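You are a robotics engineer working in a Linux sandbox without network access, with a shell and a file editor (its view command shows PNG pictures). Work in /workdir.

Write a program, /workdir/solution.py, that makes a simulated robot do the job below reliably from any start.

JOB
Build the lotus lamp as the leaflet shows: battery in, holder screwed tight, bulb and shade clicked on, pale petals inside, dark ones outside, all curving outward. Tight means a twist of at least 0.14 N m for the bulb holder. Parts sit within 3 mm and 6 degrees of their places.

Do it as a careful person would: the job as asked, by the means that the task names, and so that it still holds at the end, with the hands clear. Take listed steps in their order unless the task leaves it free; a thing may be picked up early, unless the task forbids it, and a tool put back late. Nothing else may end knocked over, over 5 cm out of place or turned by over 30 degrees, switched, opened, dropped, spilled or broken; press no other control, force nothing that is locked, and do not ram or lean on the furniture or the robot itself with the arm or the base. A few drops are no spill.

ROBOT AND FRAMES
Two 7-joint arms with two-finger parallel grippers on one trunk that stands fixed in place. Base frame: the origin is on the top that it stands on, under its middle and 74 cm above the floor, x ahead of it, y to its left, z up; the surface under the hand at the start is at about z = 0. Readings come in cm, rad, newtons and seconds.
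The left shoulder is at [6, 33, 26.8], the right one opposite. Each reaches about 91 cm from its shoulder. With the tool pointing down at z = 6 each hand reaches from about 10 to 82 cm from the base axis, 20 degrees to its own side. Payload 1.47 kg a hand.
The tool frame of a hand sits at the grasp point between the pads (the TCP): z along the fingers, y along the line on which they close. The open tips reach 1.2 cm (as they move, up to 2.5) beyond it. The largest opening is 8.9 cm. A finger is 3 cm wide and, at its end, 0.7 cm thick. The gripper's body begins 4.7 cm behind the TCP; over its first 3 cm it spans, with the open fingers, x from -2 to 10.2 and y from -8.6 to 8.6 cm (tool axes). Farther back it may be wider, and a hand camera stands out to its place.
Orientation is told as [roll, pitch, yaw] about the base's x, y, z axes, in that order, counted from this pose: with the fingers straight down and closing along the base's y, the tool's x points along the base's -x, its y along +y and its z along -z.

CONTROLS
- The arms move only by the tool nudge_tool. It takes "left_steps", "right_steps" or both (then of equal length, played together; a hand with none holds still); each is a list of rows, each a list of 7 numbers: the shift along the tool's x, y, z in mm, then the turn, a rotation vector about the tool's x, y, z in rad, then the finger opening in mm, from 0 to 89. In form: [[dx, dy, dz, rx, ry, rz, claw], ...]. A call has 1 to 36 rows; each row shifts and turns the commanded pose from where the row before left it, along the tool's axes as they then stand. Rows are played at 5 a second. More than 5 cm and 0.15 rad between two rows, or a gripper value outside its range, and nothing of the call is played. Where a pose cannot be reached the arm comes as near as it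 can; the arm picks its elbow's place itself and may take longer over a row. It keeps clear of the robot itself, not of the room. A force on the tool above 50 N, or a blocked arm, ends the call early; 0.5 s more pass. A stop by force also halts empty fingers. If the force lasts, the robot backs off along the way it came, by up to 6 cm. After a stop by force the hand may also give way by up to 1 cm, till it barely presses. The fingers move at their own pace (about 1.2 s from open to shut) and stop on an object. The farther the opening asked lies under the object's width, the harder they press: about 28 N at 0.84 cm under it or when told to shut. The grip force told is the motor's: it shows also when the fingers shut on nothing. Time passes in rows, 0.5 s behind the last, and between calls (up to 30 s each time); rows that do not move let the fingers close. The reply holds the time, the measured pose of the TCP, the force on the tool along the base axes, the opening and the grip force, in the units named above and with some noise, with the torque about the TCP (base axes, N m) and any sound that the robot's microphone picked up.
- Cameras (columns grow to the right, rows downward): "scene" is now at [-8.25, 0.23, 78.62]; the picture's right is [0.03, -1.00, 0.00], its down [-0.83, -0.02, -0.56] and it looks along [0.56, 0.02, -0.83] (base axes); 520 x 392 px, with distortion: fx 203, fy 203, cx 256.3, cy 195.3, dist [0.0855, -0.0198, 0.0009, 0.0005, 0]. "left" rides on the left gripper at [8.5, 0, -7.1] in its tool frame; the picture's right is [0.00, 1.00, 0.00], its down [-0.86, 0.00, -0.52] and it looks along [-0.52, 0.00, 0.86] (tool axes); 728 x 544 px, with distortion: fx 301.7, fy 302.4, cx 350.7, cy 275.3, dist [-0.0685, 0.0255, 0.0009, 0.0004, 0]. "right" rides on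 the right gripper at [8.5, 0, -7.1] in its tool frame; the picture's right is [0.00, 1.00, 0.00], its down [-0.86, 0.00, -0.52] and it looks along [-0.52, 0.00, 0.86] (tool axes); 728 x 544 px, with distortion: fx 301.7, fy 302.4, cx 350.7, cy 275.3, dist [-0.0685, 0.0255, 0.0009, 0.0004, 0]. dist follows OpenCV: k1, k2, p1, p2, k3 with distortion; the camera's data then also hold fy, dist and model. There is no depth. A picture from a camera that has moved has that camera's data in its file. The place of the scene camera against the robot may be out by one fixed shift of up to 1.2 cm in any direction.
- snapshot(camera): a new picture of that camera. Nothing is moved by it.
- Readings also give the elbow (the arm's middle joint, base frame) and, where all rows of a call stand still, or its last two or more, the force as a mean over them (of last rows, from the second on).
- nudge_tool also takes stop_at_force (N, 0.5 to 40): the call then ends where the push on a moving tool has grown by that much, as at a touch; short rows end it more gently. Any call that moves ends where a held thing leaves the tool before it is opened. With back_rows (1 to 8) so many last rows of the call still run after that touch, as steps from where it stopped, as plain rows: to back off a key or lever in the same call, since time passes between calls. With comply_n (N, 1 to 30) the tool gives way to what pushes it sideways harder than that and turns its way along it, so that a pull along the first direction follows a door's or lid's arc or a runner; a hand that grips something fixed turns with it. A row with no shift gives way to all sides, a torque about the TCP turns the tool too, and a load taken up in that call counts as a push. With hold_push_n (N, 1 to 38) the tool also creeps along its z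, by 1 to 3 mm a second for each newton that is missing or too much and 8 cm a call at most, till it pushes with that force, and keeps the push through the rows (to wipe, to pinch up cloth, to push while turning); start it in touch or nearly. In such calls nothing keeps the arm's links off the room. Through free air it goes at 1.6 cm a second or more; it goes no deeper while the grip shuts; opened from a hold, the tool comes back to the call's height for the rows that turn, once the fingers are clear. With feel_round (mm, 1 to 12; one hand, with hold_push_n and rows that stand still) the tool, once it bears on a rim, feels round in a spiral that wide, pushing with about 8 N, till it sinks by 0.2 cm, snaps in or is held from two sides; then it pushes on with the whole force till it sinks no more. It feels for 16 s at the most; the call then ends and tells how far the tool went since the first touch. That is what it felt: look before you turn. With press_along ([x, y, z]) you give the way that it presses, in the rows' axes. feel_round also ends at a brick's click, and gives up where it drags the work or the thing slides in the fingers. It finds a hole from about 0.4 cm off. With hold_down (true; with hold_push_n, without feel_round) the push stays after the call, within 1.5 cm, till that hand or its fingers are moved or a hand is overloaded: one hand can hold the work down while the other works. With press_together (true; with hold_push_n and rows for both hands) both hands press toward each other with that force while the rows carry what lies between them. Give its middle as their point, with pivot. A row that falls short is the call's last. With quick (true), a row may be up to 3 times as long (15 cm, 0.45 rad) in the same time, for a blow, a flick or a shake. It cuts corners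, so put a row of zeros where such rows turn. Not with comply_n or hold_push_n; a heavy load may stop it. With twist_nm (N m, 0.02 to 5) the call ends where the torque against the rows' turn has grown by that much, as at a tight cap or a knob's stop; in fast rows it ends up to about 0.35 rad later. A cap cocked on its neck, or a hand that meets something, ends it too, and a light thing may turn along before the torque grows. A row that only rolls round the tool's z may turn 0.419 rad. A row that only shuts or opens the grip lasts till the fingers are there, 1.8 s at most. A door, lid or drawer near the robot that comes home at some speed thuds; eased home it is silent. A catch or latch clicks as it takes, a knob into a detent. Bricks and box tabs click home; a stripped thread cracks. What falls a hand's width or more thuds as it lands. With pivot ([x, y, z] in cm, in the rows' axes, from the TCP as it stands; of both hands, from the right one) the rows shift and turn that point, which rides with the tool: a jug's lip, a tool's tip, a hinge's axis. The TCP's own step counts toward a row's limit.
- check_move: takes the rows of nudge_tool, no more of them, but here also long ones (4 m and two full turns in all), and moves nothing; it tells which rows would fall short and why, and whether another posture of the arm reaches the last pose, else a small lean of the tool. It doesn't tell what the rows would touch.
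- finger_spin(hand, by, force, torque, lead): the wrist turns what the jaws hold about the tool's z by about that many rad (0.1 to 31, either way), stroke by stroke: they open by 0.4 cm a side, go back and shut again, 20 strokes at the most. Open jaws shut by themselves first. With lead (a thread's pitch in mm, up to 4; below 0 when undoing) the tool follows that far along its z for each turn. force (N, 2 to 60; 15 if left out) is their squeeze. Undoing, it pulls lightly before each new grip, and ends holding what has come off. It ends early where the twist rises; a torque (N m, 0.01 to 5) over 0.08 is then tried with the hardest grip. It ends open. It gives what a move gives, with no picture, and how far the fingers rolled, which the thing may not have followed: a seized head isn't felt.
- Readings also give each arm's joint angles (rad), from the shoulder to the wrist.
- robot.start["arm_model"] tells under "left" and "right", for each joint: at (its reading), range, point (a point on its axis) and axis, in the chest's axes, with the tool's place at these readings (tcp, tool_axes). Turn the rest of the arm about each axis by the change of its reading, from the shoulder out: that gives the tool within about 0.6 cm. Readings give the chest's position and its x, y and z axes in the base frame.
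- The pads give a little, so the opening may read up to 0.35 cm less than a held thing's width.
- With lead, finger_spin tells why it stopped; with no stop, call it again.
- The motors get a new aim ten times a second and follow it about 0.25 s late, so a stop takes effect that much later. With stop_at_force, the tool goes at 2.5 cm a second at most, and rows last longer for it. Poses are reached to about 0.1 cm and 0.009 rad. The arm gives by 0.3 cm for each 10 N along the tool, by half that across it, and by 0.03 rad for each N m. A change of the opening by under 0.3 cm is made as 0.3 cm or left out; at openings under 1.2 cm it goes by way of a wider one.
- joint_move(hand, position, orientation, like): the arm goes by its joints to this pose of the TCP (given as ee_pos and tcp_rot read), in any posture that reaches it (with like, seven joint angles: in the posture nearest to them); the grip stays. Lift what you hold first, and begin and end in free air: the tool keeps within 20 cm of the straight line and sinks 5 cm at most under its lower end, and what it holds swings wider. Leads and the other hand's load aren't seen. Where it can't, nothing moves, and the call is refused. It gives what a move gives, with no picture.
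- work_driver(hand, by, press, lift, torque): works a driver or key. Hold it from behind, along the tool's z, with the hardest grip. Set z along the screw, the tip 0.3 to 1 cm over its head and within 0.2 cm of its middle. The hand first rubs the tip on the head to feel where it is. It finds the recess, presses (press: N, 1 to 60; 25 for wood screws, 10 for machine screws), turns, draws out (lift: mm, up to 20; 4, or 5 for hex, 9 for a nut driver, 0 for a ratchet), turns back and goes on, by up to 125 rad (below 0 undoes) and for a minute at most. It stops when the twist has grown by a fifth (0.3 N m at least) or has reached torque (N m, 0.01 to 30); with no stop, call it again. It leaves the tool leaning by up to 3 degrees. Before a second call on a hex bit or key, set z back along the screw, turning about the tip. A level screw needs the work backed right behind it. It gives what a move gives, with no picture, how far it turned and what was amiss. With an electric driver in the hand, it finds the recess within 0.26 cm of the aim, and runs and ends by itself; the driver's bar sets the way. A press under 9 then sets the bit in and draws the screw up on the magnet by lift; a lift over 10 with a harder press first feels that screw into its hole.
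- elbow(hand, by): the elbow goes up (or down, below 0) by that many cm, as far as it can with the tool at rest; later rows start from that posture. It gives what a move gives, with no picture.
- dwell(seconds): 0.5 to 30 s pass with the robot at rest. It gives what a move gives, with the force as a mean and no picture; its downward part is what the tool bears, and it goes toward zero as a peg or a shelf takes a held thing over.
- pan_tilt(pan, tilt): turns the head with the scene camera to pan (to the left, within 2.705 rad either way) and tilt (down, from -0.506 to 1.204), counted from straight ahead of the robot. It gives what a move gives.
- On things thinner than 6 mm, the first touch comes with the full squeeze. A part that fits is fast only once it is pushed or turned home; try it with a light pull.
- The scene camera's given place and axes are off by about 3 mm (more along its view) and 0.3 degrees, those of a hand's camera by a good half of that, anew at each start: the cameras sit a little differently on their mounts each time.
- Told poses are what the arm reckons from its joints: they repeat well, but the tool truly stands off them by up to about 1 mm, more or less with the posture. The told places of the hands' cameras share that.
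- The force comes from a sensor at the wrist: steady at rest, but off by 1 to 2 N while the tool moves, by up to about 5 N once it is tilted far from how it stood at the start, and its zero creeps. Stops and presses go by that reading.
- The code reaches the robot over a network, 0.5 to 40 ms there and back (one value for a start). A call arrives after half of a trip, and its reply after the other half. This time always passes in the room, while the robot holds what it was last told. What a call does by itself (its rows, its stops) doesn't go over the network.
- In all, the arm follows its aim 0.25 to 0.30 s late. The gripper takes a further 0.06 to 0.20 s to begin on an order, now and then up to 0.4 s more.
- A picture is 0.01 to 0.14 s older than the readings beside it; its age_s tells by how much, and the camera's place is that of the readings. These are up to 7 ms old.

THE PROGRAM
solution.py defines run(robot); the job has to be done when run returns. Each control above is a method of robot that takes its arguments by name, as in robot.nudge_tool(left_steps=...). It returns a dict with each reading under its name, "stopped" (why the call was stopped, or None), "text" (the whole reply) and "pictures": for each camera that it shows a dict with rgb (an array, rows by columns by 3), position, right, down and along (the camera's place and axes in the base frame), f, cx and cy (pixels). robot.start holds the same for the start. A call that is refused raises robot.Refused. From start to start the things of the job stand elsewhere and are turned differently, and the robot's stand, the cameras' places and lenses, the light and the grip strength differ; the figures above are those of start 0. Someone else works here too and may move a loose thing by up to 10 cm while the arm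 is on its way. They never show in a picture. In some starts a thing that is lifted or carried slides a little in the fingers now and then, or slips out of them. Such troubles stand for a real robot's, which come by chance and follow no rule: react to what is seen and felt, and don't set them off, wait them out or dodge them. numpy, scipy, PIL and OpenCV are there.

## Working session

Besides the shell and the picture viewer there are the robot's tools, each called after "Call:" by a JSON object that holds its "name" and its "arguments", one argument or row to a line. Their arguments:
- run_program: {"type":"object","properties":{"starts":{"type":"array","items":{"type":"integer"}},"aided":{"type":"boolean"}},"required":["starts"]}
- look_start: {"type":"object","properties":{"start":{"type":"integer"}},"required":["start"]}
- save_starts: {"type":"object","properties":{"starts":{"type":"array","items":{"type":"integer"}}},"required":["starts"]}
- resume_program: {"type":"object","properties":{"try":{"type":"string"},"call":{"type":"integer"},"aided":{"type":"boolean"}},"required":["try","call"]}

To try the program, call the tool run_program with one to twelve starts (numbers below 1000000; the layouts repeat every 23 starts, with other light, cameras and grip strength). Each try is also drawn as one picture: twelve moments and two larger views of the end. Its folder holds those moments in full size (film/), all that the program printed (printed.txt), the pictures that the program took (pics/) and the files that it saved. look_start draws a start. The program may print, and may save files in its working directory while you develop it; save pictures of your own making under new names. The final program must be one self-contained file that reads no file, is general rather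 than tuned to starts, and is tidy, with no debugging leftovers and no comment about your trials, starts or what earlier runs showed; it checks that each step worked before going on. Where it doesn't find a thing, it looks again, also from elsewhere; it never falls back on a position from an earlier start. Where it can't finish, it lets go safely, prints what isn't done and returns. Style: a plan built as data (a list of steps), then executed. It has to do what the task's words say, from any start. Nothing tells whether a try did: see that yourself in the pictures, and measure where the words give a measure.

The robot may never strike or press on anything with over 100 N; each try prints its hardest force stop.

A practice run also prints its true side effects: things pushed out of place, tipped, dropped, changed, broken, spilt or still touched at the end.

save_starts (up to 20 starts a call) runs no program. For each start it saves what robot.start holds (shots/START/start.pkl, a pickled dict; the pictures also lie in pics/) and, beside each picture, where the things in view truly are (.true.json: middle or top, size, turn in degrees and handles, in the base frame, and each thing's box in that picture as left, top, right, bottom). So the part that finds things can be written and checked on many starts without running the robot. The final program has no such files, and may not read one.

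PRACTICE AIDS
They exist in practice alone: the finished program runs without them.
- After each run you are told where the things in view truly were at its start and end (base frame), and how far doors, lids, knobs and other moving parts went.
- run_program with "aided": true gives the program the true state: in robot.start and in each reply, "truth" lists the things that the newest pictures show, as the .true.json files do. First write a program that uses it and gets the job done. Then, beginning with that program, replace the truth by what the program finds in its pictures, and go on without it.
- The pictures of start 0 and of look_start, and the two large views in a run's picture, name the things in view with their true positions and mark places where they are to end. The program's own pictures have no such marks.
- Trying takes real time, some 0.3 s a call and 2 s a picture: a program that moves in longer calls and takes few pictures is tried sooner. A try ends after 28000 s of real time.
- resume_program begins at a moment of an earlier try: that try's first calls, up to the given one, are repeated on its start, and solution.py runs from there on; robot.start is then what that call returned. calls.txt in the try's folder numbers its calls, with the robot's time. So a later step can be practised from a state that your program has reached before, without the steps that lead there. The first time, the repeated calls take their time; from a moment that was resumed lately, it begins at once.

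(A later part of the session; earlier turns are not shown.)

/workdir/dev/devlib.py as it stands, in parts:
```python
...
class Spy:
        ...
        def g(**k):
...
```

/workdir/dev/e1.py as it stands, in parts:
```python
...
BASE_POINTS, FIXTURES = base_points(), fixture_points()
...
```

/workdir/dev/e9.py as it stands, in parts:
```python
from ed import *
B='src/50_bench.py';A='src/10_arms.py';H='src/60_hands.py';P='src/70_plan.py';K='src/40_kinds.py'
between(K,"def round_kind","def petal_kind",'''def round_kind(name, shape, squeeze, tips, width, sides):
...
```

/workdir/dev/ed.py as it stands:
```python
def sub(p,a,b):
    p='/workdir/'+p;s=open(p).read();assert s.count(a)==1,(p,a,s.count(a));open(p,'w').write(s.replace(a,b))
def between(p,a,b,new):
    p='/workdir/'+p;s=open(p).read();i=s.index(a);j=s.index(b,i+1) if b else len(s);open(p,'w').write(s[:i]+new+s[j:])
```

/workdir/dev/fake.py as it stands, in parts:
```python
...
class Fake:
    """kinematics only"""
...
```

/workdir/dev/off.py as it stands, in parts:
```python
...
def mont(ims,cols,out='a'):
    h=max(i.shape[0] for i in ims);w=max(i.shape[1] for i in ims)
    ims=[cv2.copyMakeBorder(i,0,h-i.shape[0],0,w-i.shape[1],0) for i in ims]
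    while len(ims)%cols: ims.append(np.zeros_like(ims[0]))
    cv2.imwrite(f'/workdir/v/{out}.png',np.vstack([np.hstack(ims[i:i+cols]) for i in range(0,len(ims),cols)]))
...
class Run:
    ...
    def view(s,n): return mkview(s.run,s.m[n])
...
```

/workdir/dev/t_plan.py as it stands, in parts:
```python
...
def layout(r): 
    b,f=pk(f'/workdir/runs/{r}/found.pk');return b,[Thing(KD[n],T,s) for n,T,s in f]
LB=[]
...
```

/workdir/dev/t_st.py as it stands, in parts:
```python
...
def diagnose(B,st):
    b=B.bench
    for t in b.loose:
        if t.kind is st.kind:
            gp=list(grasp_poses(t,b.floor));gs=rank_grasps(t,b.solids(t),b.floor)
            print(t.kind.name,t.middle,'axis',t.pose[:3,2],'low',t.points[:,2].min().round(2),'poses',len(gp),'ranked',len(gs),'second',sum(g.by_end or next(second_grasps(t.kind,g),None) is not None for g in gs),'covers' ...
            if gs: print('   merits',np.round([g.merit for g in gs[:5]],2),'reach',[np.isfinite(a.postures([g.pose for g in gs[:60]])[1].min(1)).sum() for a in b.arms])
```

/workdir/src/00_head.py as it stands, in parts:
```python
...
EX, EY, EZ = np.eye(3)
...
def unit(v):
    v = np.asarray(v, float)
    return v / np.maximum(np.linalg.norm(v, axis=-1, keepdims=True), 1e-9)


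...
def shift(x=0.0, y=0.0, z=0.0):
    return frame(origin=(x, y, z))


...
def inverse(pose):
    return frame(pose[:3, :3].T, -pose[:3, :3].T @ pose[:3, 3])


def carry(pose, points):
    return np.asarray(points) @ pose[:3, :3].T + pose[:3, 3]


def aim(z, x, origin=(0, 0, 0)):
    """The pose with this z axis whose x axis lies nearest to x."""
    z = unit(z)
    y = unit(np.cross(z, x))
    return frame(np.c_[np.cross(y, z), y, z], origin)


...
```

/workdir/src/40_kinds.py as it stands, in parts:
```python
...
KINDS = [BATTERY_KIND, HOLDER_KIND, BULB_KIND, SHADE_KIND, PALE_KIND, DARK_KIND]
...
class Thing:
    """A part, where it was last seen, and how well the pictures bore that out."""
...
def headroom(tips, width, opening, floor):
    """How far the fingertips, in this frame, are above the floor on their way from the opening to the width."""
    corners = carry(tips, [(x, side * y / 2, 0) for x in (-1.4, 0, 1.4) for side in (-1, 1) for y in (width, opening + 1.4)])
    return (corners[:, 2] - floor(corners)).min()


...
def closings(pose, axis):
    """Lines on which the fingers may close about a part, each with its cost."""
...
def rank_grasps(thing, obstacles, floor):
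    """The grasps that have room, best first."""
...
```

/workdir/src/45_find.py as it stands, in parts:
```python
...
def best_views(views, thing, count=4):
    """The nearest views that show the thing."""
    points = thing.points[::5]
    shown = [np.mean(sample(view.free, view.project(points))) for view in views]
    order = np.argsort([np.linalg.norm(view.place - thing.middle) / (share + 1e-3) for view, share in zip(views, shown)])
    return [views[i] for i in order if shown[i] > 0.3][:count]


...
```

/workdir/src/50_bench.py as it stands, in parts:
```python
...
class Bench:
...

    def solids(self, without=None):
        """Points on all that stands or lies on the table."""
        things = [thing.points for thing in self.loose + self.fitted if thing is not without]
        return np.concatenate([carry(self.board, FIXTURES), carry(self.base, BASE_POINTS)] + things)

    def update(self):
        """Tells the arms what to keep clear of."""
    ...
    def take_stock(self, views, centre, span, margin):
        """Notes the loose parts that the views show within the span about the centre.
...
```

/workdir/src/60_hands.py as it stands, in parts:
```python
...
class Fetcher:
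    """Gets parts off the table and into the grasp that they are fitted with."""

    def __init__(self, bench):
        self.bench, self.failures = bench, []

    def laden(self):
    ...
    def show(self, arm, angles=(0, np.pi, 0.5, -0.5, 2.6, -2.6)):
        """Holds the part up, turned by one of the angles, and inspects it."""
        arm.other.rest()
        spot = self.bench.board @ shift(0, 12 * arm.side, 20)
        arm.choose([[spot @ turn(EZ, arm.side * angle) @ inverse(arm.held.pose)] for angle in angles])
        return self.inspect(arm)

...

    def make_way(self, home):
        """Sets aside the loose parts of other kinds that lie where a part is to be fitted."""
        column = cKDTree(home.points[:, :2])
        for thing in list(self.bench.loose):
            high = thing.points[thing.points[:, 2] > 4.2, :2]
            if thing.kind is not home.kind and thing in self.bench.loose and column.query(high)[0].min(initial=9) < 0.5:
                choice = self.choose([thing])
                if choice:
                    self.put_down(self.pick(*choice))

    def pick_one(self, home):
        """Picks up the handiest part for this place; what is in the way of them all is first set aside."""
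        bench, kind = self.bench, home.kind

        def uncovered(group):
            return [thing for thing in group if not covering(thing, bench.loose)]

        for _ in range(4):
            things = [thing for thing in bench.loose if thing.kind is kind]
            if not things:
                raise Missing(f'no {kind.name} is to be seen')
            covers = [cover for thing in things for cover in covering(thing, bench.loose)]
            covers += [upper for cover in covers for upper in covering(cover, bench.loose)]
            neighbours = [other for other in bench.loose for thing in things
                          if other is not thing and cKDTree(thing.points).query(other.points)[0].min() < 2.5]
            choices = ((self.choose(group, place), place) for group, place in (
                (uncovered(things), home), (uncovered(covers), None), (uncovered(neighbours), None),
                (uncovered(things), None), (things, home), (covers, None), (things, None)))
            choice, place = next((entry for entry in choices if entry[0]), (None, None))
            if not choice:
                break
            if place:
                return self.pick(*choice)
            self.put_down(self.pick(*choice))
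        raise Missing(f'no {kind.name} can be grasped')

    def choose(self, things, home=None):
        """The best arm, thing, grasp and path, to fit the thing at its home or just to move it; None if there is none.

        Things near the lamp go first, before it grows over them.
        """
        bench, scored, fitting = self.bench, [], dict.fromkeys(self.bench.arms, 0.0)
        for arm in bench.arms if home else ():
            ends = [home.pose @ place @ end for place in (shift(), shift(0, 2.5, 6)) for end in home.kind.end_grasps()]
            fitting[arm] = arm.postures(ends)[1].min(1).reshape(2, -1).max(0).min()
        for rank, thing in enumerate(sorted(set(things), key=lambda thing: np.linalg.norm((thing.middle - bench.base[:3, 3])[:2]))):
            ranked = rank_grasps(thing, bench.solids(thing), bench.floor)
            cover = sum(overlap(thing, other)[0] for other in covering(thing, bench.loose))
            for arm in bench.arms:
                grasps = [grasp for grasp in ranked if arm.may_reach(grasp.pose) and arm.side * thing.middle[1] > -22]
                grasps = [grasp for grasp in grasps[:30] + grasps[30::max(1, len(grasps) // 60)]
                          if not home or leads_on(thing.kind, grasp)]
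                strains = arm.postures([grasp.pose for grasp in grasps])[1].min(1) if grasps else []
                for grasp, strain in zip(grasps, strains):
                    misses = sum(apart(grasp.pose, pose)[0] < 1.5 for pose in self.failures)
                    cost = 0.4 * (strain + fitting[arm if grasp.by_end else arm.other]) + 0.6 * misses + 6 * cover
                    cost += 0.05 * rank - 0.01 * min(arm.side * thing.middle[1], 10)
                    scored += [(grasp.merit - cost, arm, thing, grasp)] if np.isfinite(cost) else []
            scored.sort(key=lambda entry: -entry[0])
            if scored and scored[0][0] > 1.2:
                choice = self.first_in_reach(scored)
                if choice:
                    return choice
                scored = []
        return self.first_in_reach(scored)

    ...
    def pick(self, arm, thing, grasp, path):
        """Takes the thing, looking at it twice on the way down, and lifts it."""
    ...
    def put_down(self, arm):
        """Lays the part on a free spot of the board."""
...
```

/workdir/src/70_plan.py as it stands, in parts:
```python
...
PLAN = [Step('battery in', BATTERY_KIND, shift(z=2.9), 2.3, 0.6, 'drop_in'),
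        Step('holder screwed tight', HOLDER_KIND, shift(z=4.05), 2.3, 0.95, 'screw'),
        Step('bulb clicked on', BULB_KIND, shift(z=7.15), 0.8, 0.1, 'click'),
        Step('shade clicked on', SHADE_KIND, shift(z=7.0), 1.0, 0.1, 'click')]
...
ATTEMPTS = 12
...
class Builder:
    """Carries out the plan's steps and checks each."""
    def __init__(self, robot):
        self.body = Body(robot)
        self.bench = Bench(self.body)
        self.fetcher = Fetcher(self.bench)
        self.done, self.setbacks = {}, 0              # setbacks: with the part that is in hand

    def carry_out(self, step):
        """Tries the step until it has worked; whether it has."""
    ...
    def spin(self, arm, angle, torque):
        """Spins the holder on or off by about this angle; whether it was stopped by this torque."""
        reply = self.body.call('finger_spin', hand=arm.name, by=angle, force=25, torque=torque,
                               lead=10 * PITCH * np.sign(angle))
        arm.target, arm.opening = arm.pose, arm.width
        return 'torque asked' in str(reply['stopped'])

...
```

```bash
cd /workdir/dev; cat > t_12.py <<'EOF'
exec(open('t_st.py').read())
r=sys.argv[1];V=False;LB[:]=[-.1,0,0,0];ATTEMPTS=2
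f=Fake(int(r.split('start')[1])%23,False);B=Builder(f);B.bench.base,B.bench.loose=layout(r);B.bench.board=B.bench.base;B.bench.take_stock()
for st in PLAN:
    if not B.carry_out(st):
        diagnose(B,st);t=[t for t in B.bench.loose if t.kind is st.kind][0];print(t.pose)
        R=Run(r);vs=[R.view(k) for k in R.m if k<70]
        mont([show(v,[(t.kind.shape,t.pose)],(120,90),2) for v in best_views(vs,t,3)],3)
        break
print(r,len(B.done))
EOF
(timeout 550 python3 t_12.py 030_start6 | tail) & timeout 550 python3 t_12.py 030_start19 | tail; wait
```

```text
dark petal in socket 8: no dark petal can be grasped
dark petal in socket 8: no dark petal can be grasped
dark petal [35.21 13.69  2.38] axis [-0.91 -0.01  0.41] low 0.81 poses 14 ranked 0 second 0 covers 0
[[ 0.18 -0.37 -0.91 41.71]
 [ 0.88  0.47 -0.01 12.84]
 [ 0.43 -0.81  0.41  1.45]
 [ 0.    0.    0.    1.  ]]
030_start19 19
030_start6 20
```

View /workdir/v/a.png

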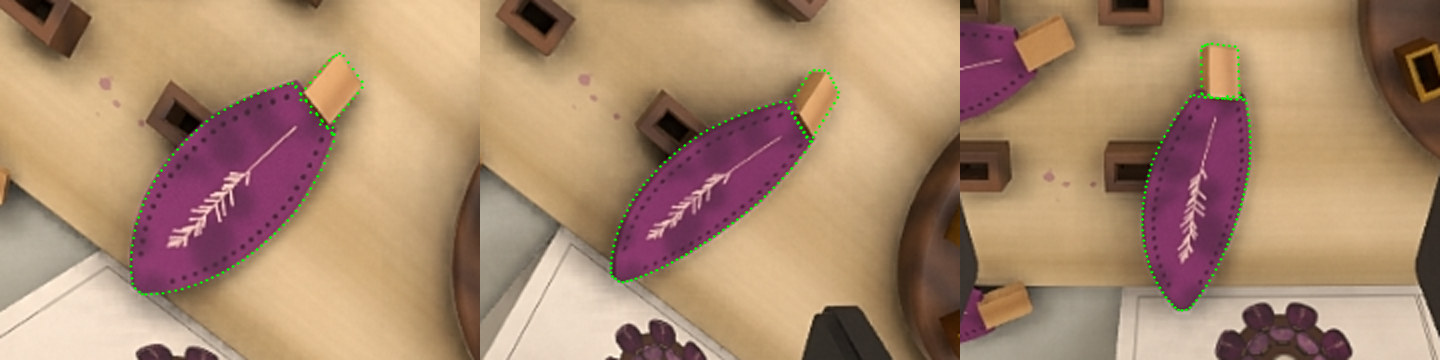

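```bash
cd /workdir/dev; cat > t_13.py <<'EOF'
exec(open('t_st.py').read())
r='030_start19';f=Fake(19,False);B=Builder(f);b=B.bench;b.base,b.loose=layout(r);b.board=b.base
t=min(b.loose,key=lambda t:np.linalg.norm(t.middle-(35.2,13.7,2.4)));b.loose=[t];b.update()
for n in (0,4,12,16,19):
    b.fitted=[Thing(s.kind,b.base@s.seat) for s in PLAN[:n]];gs=rank_grasps(t,b.solids(t),b.floor);print(n,len(gs),[round(g.merit,2) for g in gs[:5]])
kind,pose=t.kind,t.pose;floor=b.floor
edges = carry(pose, kind.shape.marks)
for spot, axis, usual, merit in kind.sides[:8]:
    print('spot',spot)
    for (closing, cost), tilt in itertools.product(closings(pose, axis)[:4], (0,.3)):
            along = spin(tilt * closing) @ unit(closing[2] * closing - EZ)
            axes = aim(along, np.cross(closing, along), carry(pose, spot))
            local = carry(inverse(axes), edges)
            beyond = np.maximum(np.abs(local[:, 0]), local[:, 2]) - 1.5
            local, widest = local[beyond < 0], np.ptp(local[beyond < 0.35, 1])
            low, high = local[:, 1].min(), local[:, 1].max()
            contact = max(local[np.abs(local[:, 1] - y) < 0.1, 2].mean() for y in (low, high))
            tips = axes @ shift(0, (low + high) / 2, contact)
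            if axis is EX and (usual<2 or not tilt): print('  ',along,round(high-low,2),round(widest,2),round(contact,2),round(headroom(tips, high - low, high - low + 1.1, floor),2))
EOF
timeout 550 python3 t_13.py
```

```text
0 6 [np.float64(0.81), np.float64(0.76), np.float64(0.61), np.float64(0.56), np.float64(-0.1)]
4 6 [np.float64(0.81), np.float64(0.76), np.float64(0.61), np.float64(0.56), np.float64(-0.1)]
12 6 [np.float64(0.81), np.float64(0.76), np.float64(0.61), np.float64(0.56), np.float64(-0.1)]
16 0 []
19 0 []
spot [0.  0.  0.4]
   [ 0.08  0.42 -0.9 ] 1.6 2.75 -0.25 0.07
   [-0.21  0.46 -0.86] 1.6 1.6 -0.09 -0.45
   [ 0.06  0.32 -0.94] 1.77 2.74 -0.03 0.04
   [-0.23  0.37 -0.9 ] 1.75 1.77 0.02 -0.39
   [ 0.04  0.22 -0.98] 1.92 2.69 0.12 0.11
   [-0.25  0.26 -0.93] 1.89 1.92 0.13 -0.29
   [ 0.  0. -1.] 2.15 2.52 0.01 0.72
   [-0.29  0.06 -0.96] 2.09 2.52 0.01 0.3
spot [-0.  -0.  -0.1]
   [ 0.08  0.42 -0.9 ] 1.6 1.6 -0.34 -0.05
   [-0.21  0.46 -0.86] 1.6 1.6 -0.1 -0.64
   [ 0.06  0.32 -0.94] 1.74 1.75 -0.23 0.03
   [-0.23  0.37 -0.9 ] 1.72 1.74 -0.08 -0.5
   [ 0.04  0.22 -0.98] 1.86 1.89 -0.1 0.12
   [-0.25  0.26 -0.93] 1.82 1.89 0.05 -0.42
   [ 0.  0. -1.] 2.02 2.09 -0.19 0.72
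   [-0.29  0.06 -0.96] 2.02 2.09 -0.05 0.16
spot [-0.  -0.  -0.6]
   [ 0.08  0.42 -0.9 ] 1.6 1.6 -0.5 -0.11
   [-0.21  0.46 -0.86] 1.6 1.6 -0.2 -0.77
   [ 0.06  0.32 -0.94] 1.72 1.74 -0.44 0.02
   [-0.23  0.37 -0.9 ] 1.7 1.72 -0.18 -0.62
   [ 0.04  0.22 -0.98] 1.82 1.86 -0.32 0.13
   [-0.25  0.26 -0.93] 1.79 1.82 -0.03 -0.55
   [ 0.  0. -1.] 1.95 2.02 -0.4 0.72
   [-0.29  0.06 -0.96] 1.89 1.95 -0.11 0.01
spot [0.  0.  0.4]
spot [0.   1.43 4.66]
   [ 0.08  0.42 -0.9 ] 5.32 5.35 0.05 -0.42
   [ 0.06  0.32 -0.94] 5.32 5.36 0.34 -0.3
   [ 0.04  0.22 -0.98] 5.26 5.29 0.6 -0.13
   [ 0.  0. -1.] 4.95 4.98 1.06 0.25
spot [0.   2.06 5.79]
   [ 0.08  0.42 -0.9 ] 5.4 5.4 0.0 -0.45
   [ 0.06  0.32 -0.94] 5.4 5.4 0.28 -0.31
   [ 0.04  0.22 -0.98] 5.34 5.34 0.55 -0.15
   [ 0.  0. -1.] 5.02 5.02 1.01 0.24
spot [0.   2.59 6.81]
   [ 0.08  0.42 -0.9 ] 5.4 5.4 -0.02 -0.44
   [ 0.06  0.32 -0.94] 5.4 5.4 0.27 -0.31
   [ 0.04  0.22 -0.98] 5.34 5.34 0.53 -0.14
   [ 0.  0. -1.] 5.02 5.02 1.0 0.25
spot [0.   3.35 8.54]
   [ 0.08  0.42 -0.9 ] 5.35 5.38 0.06 -0.41
   [ 0.06  0.32 -0.94] 5.36 5.39 0.33 -0.27
   [ 0.04  0.22 -0.98] 5.3 5.32 0.6 -0.11
   [ 0.  0. -1.] 4.98 5.01 1.05 0.29
```

```bash
cd /workdir/dev; cat > e11.py <<'EOF'
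from ed import *
B='src/50_bench.py';H='src/60_hands.py';P='src/70_plan.py'
sub(B,'''    def solids(self, without=None):''','''    def fixtures(self):
        return np.r_[carry(self.board, FIXTURES), carry(self.base, BASE_POINTS)]

    def solids(self, without=None):''')
sub(B,"[carry(self.board, FIXTURES), carry(self.base, BASE_POINTS)] + things","[self.fixtures()] + things")
sub(B,'''    def fixtures(self):''','''    def from_lamp(self, thing):
        return np.linalg.norm((thing.middle - self.base[:3, 3])[:2])

    def fixtures(self):''')
sub(H,'''    def __init__(self, bench):
        self.bench, self.failures = bench, []
''','''    def __init__(self, bench, lamp):
        self.bench, self.lamp, self.failures = bench, lamp, []        # lamp: all the parts, fitted, in the base's frame
''')
between(H,"    def make_way","    def pick_one",'''    def hemmed_in(self, thing, kinds):
        """Whether the thing will lose its good grasps when the parts of these kinds are fitted."""
        def best(points):
            return max([grasp.merit for grasp in rank_grasps(thing, points, self.bench.floor)], default=-9)

        if self.bench.from_lamp(thing) > 25:
            return False
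        fixtures = self.bench.fixtures()
        later = best(np.concatenate([fixtures] + [carry(self.bench.base, part.points) for part in self.lamp if part.kind in kinds]))
        return later < 1 and later < best(fixtures) - 0.2

    def make_way(self, home):
        """Sets aside the loose parts of other kinds that lie where a part is to be fitted, or would be hemmed in."""
        column = cKDTree(home.points[:, :2])
        for thing in list(self.bench.loose):
            if thing.kind is not home.kind and thing in self.bench.loose:
                high = thing.points[thing.points[:, 2] > 4.2, :2]
                if column.query(high)[0].min(initial=9) < 0.5 or self.hemmed_in(thing, KINDS[:KINDS.index(thing.kind)]):
                    choice = self.choose([thing])
                    if choice:
                        self.put_down(self.pick(*choice))

''')
sub(H,'''        for rank, thing in enumerate(sorted(set(things), key=lambda thing: np.linalg.norm((thing.middle - bench.base[:3, 3])[:2]))):
''','''        urgent = {thing: len(things) > 1 and self.hemmed_in(thing, KINDS[:KINDS.index(thing.kind) + 1]) for thing in things}
        for rank, thing in enumerate(sorted(urgent, key=lambda thing: (not urgent[thing], bench.from_lamp(thing)))):
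''')
sub(H,"cost += 0.05 * rank - 0.01","cost += 0.05 * rank - 1.5 * urgent[thing] - 0.01")
sub(P,"Fetcher(self.bench)","Fetcher(self.bench, [Thing(step.kind, step.seat) for step in PLAN])")
EOF
python3 e11.py; echo 'def subset(P): return []' > x18.py; cd ..; ./mk.sh src/*.py dev/devlib.py dev/log.py dev/x18.py
```

```text
(no output)
```

Call:
{"name": "run_program", "arguments": {
  "starts": [101,102,103,105,106,107,108,109],
  "aided": true
}}

```text
start 101: the program ran to its end; ended at 74 s after 53 calls; force stops 0; side effects: none; picture: runs/036_start101/film.png
truly, at the start (base frame, cm): battery pack middle [38.2, -31.7, 2.6], turned 111.0 degrees; pale lamp petal middle [60.1, -0.4, 1.4], turned 147.0 degrees; pale lamp petal middle [28.4, -23.7, 1.1], turned -114.0 degrees; pale lamp petal middle [51.6, -29.8, 2.0], turned 126.0 degrees; pale lamp petal middle [37.0, -38.1, 1.1], turned 129.0 degrees; pale lamp petal middle [49.4, -19.8, 1.9], turned 172.0 degrees; pale lamp petal middle [59.8, -22.2, 1.4], turned 8.0 degrees; pale lamp petal middle [40.5, -24.1, 2.2], turned 47.0 degrees; pale lamp petal middle [34.5, -11.0, 1.4], turned -91.0 degrees; dark lamp petal middle [60.5, -13.1, 2.2], turned -157.0 degrees; dark lamp petal middle [59.8, 27.6, 4.2], turned 13.0 degrees; dark lamp petal middle [61.2, 45.5, 1.0], turned -37.0 degrees; dark lamp petal middle [39.0, 15.7, 1.6], turned 165.0 degrees; dark lamp petal middle [30.6, 43.0, 1.5], turned 42.0 degrees; dark lamp petal middle [37.1, 44.3, 1.3], turned 89.0 degrees; dark lamp petal middle [43.7, 32.9, 3.1], turned -4.0 degrees
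truly, at the end (base frame, cm): battery pack middle [38.2, -31.7, 2.6], turned 111.0 degrees; pale lamp petal middle [60.1, -0.4, 1.4], turned 147.0 degrees; pale lamp petal middle [28.4, -23.7, 1.1], turned -114.0 degrees; pale lamp petal middle [51.6, -29.8, 2.0], turned 126.0 degrees; pale lamp petal middle [37.0, -38.1, 1.1], turned 129.0 degrees; pale lamp petal middle [49.4, -19.8, 1.9], turned 172.0 degrees; pale lamp petal middle [59.8, -22.2, 1.4], turned 8.0 degrees; pale lamp petal middle [40.5, -24.1, 2.2], turned 47.0 degrees; pale lamp petal middle [34.5, -11.0, 1.4], turned -91.0 degrees; dark lamp petal middle [60.5, -13.1, 2.2], turned -157.0 degrees; dark lamp petal middle [59.8, 27.6, 4.2], turned 13.0 degrees; dark lamp petal middle [61.2, 45.5, 1.0], turned -37.0 degrees; dark lamp petal middle [39.0, 15.7, 1.6], turned 165.0 degrees; dark lamp petal middle [30.6, 43.0, 1.5], turned 42.0 degrees; dark lamp petal middle [37.1, 44.3, 1.3], turned 89.0 degrees; dark lamp petal middle [43.7, 32.9, 3.1], turned -4.0 degrees
0 steps 0 troubles  The lamp is built. RES end cpu17 mem278

start 102: the program ran to its end; ended at 76 s after 55 calls; force stops 0; side effects: none; picture: runs/036_start102/film.png
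truly, at the start (base frame, cm): battery pack middle [55.9, -22.4, 2.6], turned 25.0 degrees; pale lamp petal middle [59.0, -8.1, 1.4], turned 63.0 degrees; pale lamp petal middle [37.9, -26.3, 2.4], turned -111.0 degrees; pale lamp petal middle [46.0, -37.6, 2.0], turned -173.0 degrees; pale lamp petal middle [61.4, -17.3, 1.3], turned 43.0 degrees; pale lamp petal middle [27.4, -25.3, 0.7], turned -177.0 degrees; pale lamp petal middle [62.2, -37.8, 1.1], turned -34.0 degrees; pale lamp petal middle [36.5, -12.7, 1.4], turned 122.0 degrees; pale lamp petal middle [35.2, -37.2, 1.4], turned -126.0 degrees; dark lamp petal middle [37.5, 46.5, 1.0], turned -45.0 degrees; dark lamp petal middle [61.3, 4.8, 1.5], turned 140.0 degrees; dark lamp petal middle [53.8, 30.3, 3.2], turned 125.0 degrees; dark lamp petal middle [49.3, 22.1, 3.1], turned 83.0 degrees; dark lamp petal middle [37.7, 23.6, 3.1], turned 105.0 degrees; dark lamp petal middle [47.1, 42.4, 1.6], turned -85.0 degrees; dark lamp petal middle [45.6, 14.4, 1.6], turned -107.0 degrees
truly, at the end (base frame, cm): battery pack middle [55.9, -22.4, 2.6], turned 25.0 degrees; pale lamp petal middle [59.0, -8.1, 1.4], turned 63.0 degrees; pale lamp petal middle [37.9, -26.3, 2.4], turned -111.0 degrees; pale lamp petal middle [46.0, -37.6, 2.0], turned -173.0 degrees; pale lamp petal middle [61.4, -17.3, 1.3], turned 43.0 degrees; pale lamp petal middle [27.4, -25.3, 0.7], turned -177.0 degrees; pale lamp petal middle [62.2, -37.8, 1.1], turned -34.0 degrees; pale lamp petal middle [36.5, -12.7, 1.4], turned 122.0 degrees; pale lamp petal middle [35.2, -37.2, 1.4], turned -126.0 degrees; dark lamp petal middle [37.5, 46.5, 1.0], turned -45.0 degrees; dark lamp petal middle [61.3, 4.8, 1.5], turned 140.0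 degrees; dark lamp petal middle [53.8, 30.3, 3.2], turned 125.0 degrees; dark lamp petal middle [49.3, 22.1, 3.1], turned 83.0 degrees; dark lamp petal middle [37.7, 23.6, 3.1], turned 105.0 degrees; dark lamp petal middle [47.1, 42.4, 1.6], turned -85.0 degrees; dark lamp petal middle [45.6, 14.4, 1.6], turned -107.0 degrees
0 steps 0 troubles  The lamp is built. RES end cpu14 mem280

start 103: the program ran to its end; ended at 79 s after 55 calls; force stops 0; side effects: none; picture: runs/036_start103/film.png
truly, at the start (base frame, cm): battery pack middle [60.1, -3.5, 2.6], turned 132.0 degrees; pale lamp petal middle [48.2, -25.7, 1.5], turned -30.0 degrees; pale lamp petal middle [32.4, -14.7, 1.4], turned -3.0 degrees; pale lamp petal middle [45.1, -37.3, 1.8], turned 145.0 degrees; pale lamp petal middle [52.0, -13.5, 2.1], turned 5.0 degrees; pale lamp petal middle [61.8, -13.0, 1.3], turned 145.0 degrees; pale lamp petal middle [32.1, -34.1, 1.4], turned 123.0 degrees; pale lamp petal middle [45.2, -10.1, 2.2], turned -161.0 degrees; pale lamp petal middle [35.7, -21.1, 2.2], turned 134.0 degrees; dark lamp petal middle [57.0, 6.1, 2.4], turned 75.0 degrees; dark lamp petal middle [54.2, 42.1, 1.6], turned 84.0 degrees; dark lamp petal middle [52.6, 36.0, 4.4], turned -109.0 degrees; dark lamp petal middle [44.1, 47.2, 1.0], turned -37.0 degrees; dark lamp petal middle [40.1, 35.1, 1.6], turned 2.0 degrees; dark lamp petal middle [51.7, 16.5, 1.6], turned -146.0 degrees; dark lamp petal middle [58.6, 20.9, 2.1], turned 84.0 degrees
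truly, at the end (base frame, cm): battery pack middle [60.1, -3.5, 2.6], turned 132.0 degrees; pale lamp petal middle [48.2, -25.7, 1.5], turned -30.0 degrees; pale lamp petal middle [32.4, -14.7, 1.4], turned -3.0 degrees; pale lamp petal middle [45.1, -37.3, 1.8], turned 145.0 degrees; pale lamp petal middle [52.0, -13.5, 2.1], turned 5.0 degrees; pale lamp petal middle [61.8, -13.0, 1.3], turned 145.0 degrees; pale lamp petal middle [32.1, -34.1, 1.4], turned 123.0 degrees; pale lamp petal middle [45.2, -10.1, 2.2], turned -161.0 degrees; pale lamp petal middle [35.7, -21.1, 2.2], turned 134.0 degrees; dark lamp petal middle [57.0, 6.1, 2.4], turned 75.0 degrees; dark lamp petal middle [54.2, 42.1, 1.6], turned 84.0 degrees; dark lamp petal middle [52.6, 36.0, 4.4], turned -109.0 degrees; dark lamp petal middle [44.1, 47.2, 1.0], turned -37.0 degrees; dark lamp petal middle [40.1, 35.1, 1.6], turned 2.0 degrees; dark lamp petal middle [51.7, 16.5, 1.6], turned -146.0 degrees; dark lamp petal middle [58.6, 20.9, 2.1], turned 84.0 degrees
0 steps 0 troubles  The lamp is built. RES end cpu14 mem278

start 105: the program ran to its end; ended at 73 s after 55 calls; force stops 0; side effects: none; picture: runs/036_start105/film.png
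truly, at the start (base frame, cm): battery pack middle [58.1, 4.4, 2.6], turned -29.0 degrees; pale lamp petal middle [59.9, -9.9, 1.4], turned -44.0 degrees; pale lamp petal middle [55.2, -25.7, 2.3], turned -101.0 degrees; pale lamp petal middle [30.4, -36.6, 1.2], turned 25.0 degrees; pale lamp petal middle [29.0, -21.1, 1.4], turned 105.0 degrees; pale lamp petal middle [39.8, -12.4, 1.4], turned 22.0 degrees; pale lamp petal middle [54.8, -16.5, 2.3], turned 25.0 degrees; pale lamp petal middle [36.4, -34.5, 1.4], turned -157.0 degrees; pale lamp petal middle [27.4, -28.8, 1.1], turned -96.0 degrees; dark lamp petal middle [50.7, 13.2, 3.6], turned 149.0 degrees; dark lamp petal middle [50.1, 30.0, 7.1], turned 90.0 degrees; dark lamp petal middle [35.8, 27.9, 3.2], turned -142.0 degrees; dark lamp petal middle [40.9, 22.4, 3.1], turned 132.0 degrees; dark lamp petal middle [62.9, 9.0, 1.5], turned 160.0 degrees; dark lamp petal middle [47.5, 34.4, 2.4], turned 161.0 degrees; dark lamp petal middle [33.7, 22.0, 7.1], turned 90.0 degrees
truly, at the end (base frame, cm): battery pack middle [58.1, 4.4, 2.6], turned -29.0 degrees; pale lamp petal middle [59.9, -9.9, 1.4], turned -44.0 degrees; pale lamp petal middle [55.2, -25.7, 2.3], turned -101.0 degrees; pale lamp petal middle [30.4, -36.6, 1.2], turned 25.0 degrees; pale lamp petal middle [29.0, -21.1, 1.4], turned 105.0 degrees; pale lamp petal middle [39.8, -12.4, 1.4], turned 22.0 degrees; pale lamp petal middle [54.8, -16.5, 2.3], turned 25.0 degrees; pale lamp petal middle [36.4, -34.5, 1.4], turned -157.0 degrees; pale lamp petal middle [27.4, -28.8, 1.1], turned -96.0 degrees; dark lamp petal middle [50.7, 13.2, 3.6], turned 149.0 degrees; dark lamp petal middle [50.1, 30.0, 7.1], turned 90.0 degrees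; dark lamp petal middle [35.8, 27.9, 3.2], turned -142.0 degrees; dark lamp petal middle [40.9, 22.4, 3.1], turned 132.0 degrees; dark lamp petal middle [62.9, 9.0, 1.5], turned 160.0 degrees; dark lamp petal middle [47.5, 34.4, 2.4], turned 161.0 degrees; dark lamp petal middle [33.7, 22.0, 7.1], turned 90.0 degrees
0 steps 0 troubles  The lamp is built. RES end cpu12 mem277

start 106: the program ran to its end; ended at 72 s after 55 calls; force stops 0; side effects: none; picture: runs/036_start106/film.png
truly, at the start (base frame, cm): battery pack middle [55.5, -16.7, 2.6], turned -165.0 degrees; pale lamp petal middle [37.1, -9.8, 1.4], turned -120.0 degrees; pale lamp petal middle [47.6, -25.1, 1.9], turned -22.0 degrees; pale lamp petal middle [59.1, -33.5, 1.4], turned -145.0 degrees; pale lamp petal middle [44.2, -12.0, 1.8], turned -128.0 degrees; pale lamp petal middle [51.1, -37.7, 1.7], turned -148.0 degrees; pale lamp petal middle [60.5, -7.7, 1.4], turned -69.0 degrees; pale lamp petal middle [59.6, -23.4, 1.4], turned 148.0 degrees; pale lamp petal middle [35.2, -38.0, 1.3], turned 120.0 degrees; dark lamp petal middle [50.0, 22.0, 7.1], turned 90.0 degrees; dark lamp petal middle [60.7, 24.7, 2.0], turned 48.0 degrees; dark lamp petal middle [32.4, 43.8, 1.2], turned -26.0 degrees; dark lamp petal middle [42.7, 14.8, 2.8], turned -163.0 degrees; dark lamp petal middle [57.8, 30.8, 2.2], turned 158.0 degrees; dark lamp petal middle [41.8, 38.0, 7.1], turned 90.0 degrees; dark lamp petal middle [55.0, 14.6, 1.6], turned 54.0 degrees
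truly, at the end (base frame, cm): battery pack middle [55.5, -16.7, 2.6], turned -165.0 degrees; pale lamp petal middle [37.1, -9.8, 1.4], turned -120.0 degrees; pale lamp petal middle [47.6, -25.1, 1.9], turned -22.0 degrees; pale lamp petal middle [59.1, -33.5, 1.4], turned -145.0 degrees; pale lamp petal middle [44.2, -12.0, 1.8], turned -128.0 degrees; pale lamp petal middle [51.1, -37.7, 1.7], turned -148.0 degrees; pale lamp petal middle [60.5, -7.7, 1.4], turned -69.0 degrees; pale lamp petal middle [59.6, -23.4, 1.4], turned 148.0 degrees; pale lamp petal middle [35.2, -38.0, 1.3], turned 120.0 degrees; dark lamp petal middle [50.0, 22.0, 7.1], turned 90.0 degrees; dark lamp petal middle [60.7, 24.7, 2.0], turned 48.0 degrees; dark lamp petal middle [32.4, 43.8, 1.2], turned -26.0 degrees; dark lamp petal middle [42.7, 14.8, 2.8], turned -163.0 degrees; dark lamp petal middle [57.8, 30.8, 2.2], turned 158.0 degrees; dark lamp petal middle [41.8, 38.0, 7.1], turned 90.0 degrees; dark lamp petal middle [55.0, 14.6, 1.6], turned 54.0 degrees
0 steps 0 troubles  The lamp is built. RES end cpu11 mem278

start 107: the program ran to its end; ended at 75 s after 55 calls; force stops 0; side effects: none; picture: runs/036_start107/film.png
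truly, at the start (base frame, cm): battery pack middle [60.3, 9.9, 2.6], turned -17.0 degrees; pale lamp petal middle [30.0, -31.3, 1.1], turned 79.0 degrees; pale lamp petal middle [59.4, -12.6, 2.1], turned -174.0 degrees; pale lamp petal middle [49.2, -22.3, 2.1], turned 16.0 degrees; pale lamp petal middle [62.1, -7.6, 1.2], turned 130.0 degrees; pale lamp petal middle [31.5, -23.6, 1.2], turned -81.0 degrees; pale lamp petal middle [33.9, -16.9, 2.8], turned 88.0 degrees; pale lamp petal middle [44.9, -14.5, 2.1], turned 32.0 degrees; pale lamp petal middle [59.6, -1.8, 1.7], turned 8.0 degrees; dark lamp petal middle [25.6, 26.9, 1.1], turned 123.0 degrees; dark lamp petal middle [57.8, 44.2, 1.3], turned -83.0 degrees; dark lamp petal middle [55.7, 35.5, 2.1], turned 165.0 degrees; dark lamp petal middle [46.4, 14.6, 2.4], turned 127.0 degrees; dark lamp petal middle [41.8, 30.0, 7.1], turned 90.0 degrees; dark lamp petal middle [34.2, 43.6, 1.3], turned -44.0 degrees; dark lamp petal middle [46.3, 44.7, 1.2], turned -73.0 degrees
truly, at the end (base frame, cm): battery pack middle [60.3, 9.9, 2.6], turned -17.0 degrees; pale lamp petal middle [30.0, -31.3, 1.1], turned 79.0 degrees; pale lamp petal middle [59.4, -12.6, 2.1], turned -174.0 degrees; pale lamp petal middle [49.2, -22.3, 2.1], turned 16.0 degrees; pale lamp petal middle [62.1, -7.6, 1.2], turned 130.0 degrees; pale lamp petal middle [31.5, -23.6, 1.2], turned -81.0 degrees; pale lamp petal middle [33.9, -16.9, 2.8], turned 88.0 degrees; pale lamp petal middle [44.9, -14.5, 2.1], turned 32.0 degrees; pale lamp petal middle [59.6, -1.8, 1.7], turned 8.0 degrees; dark lamp petal middle [25.6, 26.9, 1.1], turned 123.0 degrees; dark lamp petal middle [57.8, 44.2, 1.3], turned -83.0 degrees; dark lamp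 petal middle [55.7, 35.5, 2.1], turned 165.0 degrees; dark lamp petal middle [46.4, 14.6, 2.4], turned 127.0 degrees; dark lamp petal middle [41.8, 30.0, 7.1], turned 90.0 degrees; dark lamp petal middle [34.2, 43.6, 1.3], turned -44.0 degrees; dark lamp petal middle [46.3, 44.7, 1.2], turned -73.0 degrees
0 steps 0 troubles  The lamp is built. RES end cpu15 mem339

start 108: the program ran to its end; ended at 77 s after 55 calls; force stops 0; side effects: none; picture: runs/036_start108/film.png
truly, at the start (base frame, cm): battery pack middle [61.9, -20.4, 2.6], turned -20.0 degrees; pale lamp petal middle [62.4, -12.0, 1.4], turned -163.0 degrees; pale lamp petal middle [46.6, -13.2, 1.4], turned -163.0 degrees; pale lamp petal middle [35.2, -38.1, 1.1], turned -132.0 degrees; pale lamp petal middle [41.3, -14.9, 1.7], turned 140.0 degrees; pale lamp petal middle [28.2, -29.9, 1.1], turned -79.0 degrees; pale lamp petal middle [60.2, -36.6, 1.2], turned 171.0 degrees; pale lamp petal middle [32.4, -14.1, 1.4], turned -174.0 degrees; pale lamp petal middle [54.2, -24.0, 2.3], turned -30.0 degrees; dark lamp petal middle [60.9, 45.3, 1.0], turned 13.0 degrees; dark lamp petal middle [45.6, 39.5, 3.2], turned -101.0 degrees; dark lamp petal middle [55.0, 44.3, 1.4], turned -94.0 degrees; dark lamp petal middle [53.8, 14.6, 1.6], turned 129.0 degrees; dark lamp petal middle [35.8, 24.5, 3.1], turned -144.0 degrees; dark lamp petal middle [32.6, 44.0, 1.2], turned -89.0 degrees; dark lamp petal middle [59.1, 34.2, 1.6], turned -9.0 degrees
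truly, at the end (base frame, cm): battery pack middle [61.9, -20.4, 2.6], turned -20.0 degrees; pale lamp petal middle [62.4, -12.0, 1.4], turned -163.0 degrees; pale lamp petal middle [46.6, -13.2, 1.4], turned -163.0 degrees; pale lamp petal middle [35.2, -38.1, 1.1], turned -132.0 degrees; pale lamp petal middle [41.3, -14.9, 1.7], turned 140.0 degrees; pale lamp petal middle [28.2, -29.9, 1.1], turned -79.0 degrees; pale lamp petal middle [60.2, -36.6, 1.2], turned 171.0 degrees; pale lamp petal middle [32.4, -14.1, 1.4], turned -174.0 degrees; pale lamp petal middle [54.2, -24.0, 2.3], turned -30.0 degrees; dark lamp petal middle [60.9, 45.3, 1.0], turned 13.0 degrees; dark lamp petal middle [45.6, 39.5, 3.2], turned -101.0 degrees; dark lamp petal middle [55.0, 44.3, 1.4], turned -94.0 degrees; dark lamp petal middle [53.8, 14.6, 1.6], turned 129.0 degrees; dark lamp petal middle [35.8, 24.5, 3.1], turned -144.0 degrees; dark lamp petal middle [32.6, 44.0, 1.2], turned -89.0 degrees; dark lamp petal middle [59.1, 34.2, 1.6], turned -9.0 degrees
0 steps 0 troubles  The lamp is built. RES end cpu12 mem280

start 109: the program ran to its end; ended at 74 s after 55 calls; force stops 0; side effects: none; picture: runs/036_start109/film.png
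truly, at the start (base frame, cm): battery pack middle [42.0, -11.0, 2.6], turned 103.0 degrees; pale lamp petal middle [46.6, -40.3, 0.9], turned 121.0 degrees; pale lamp petal middle [36.0, -12.3, 1.4], turned 59.0 degrees; pale lamp petal middle [62.3, -34.9, 1.4], turned -167.0 degrees; pale lamp petal middle [56.1, -7.3, 1.4], turned -69.0 degrees; pale lamp petal middle [49.1, -12.1, 1.4], turned -2.0 degrees; pale lamp petal middle [63.8, -20.8, 1.1], turned -167.0 degrees; pale lamp petal middle [35.8, -31.8, 1.4], turned 111.0 degrees; pale lamp petal middle [43.1, -22.6, 2.2], turned -62.0 degrees; dark lamp petal middle [49.9, 18.5, 2.5], turned -76.0 degrees; dark lamp petal middle [55.0, 10.3, 1.6], turned 37.0 degrees; dark lamp petal middle [59.4, 13.9, 2.1], turned 174.0 degrees; dark lamp petal middle [57.4, 48.2, 1.0], turned 5.0 degrees; dark lamp petal middle [50.8, 44.0, 1.2], turned -15.0 degrees; dark lamp petal middle [35.1, 39.7, 2.2], turned 176.0 degrees; dark lamp petal middle [38.1, 19.3, 2.4], turned -41.0 degrees
truly, at the end (base frame, cm): battery pack middle [42.0, -11.0, 2.6], turned 103.0 degrees; pale lamp petal middle [46.6, -40.3, 0.9], turned 121.0 degrees; pale lamp petal middle [36.0, -12.3, 1.4], turned 59.0 degrees; pale lamp petal middle [62.3, -34.9, 1.4], turned -167.0 degrees; pale lamp petal middle [56.1, -7.3, 1.4], turned -69.0 degrees; pale lamp petal middle [49.1, -12.1, 1.4], turned -2.0 degrees; pale lamp petal middle [63.8, -20.8, 1.1], turned -167.0 degrees; pale lamp petal middle [35.8, -31.8, 1.4], turned 111.0 degrees; pale lamp petal middle [43.1, -22.6, 2.2], turned -62.0 degrees; dark lamp petal middle [49.9, 18.5, 2.5], turned -76.0 degrees; dark lamp petal middle [55.0, 10.3, 1.6], turned 37.0 degrees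; dark lamp petal middle [59.4, 13.9, 2.1], turned 174.0 degrees; dark lamp petal middle [57.4, 48.2, 1.0], turned 5.0 degrees; dark lamp petal middle [50.8, 44.0, 1.2], turned -15.0 degrees; dark lamp petal middle [35.1, 39.7, 2.2], turned 176.0 degrees; dark lamp petal middle [38.1, 19.3, 2.4], turned -41.0 degrees
0 steps 0 troubles  The lamp is built. RES end cpu13 mem277
```

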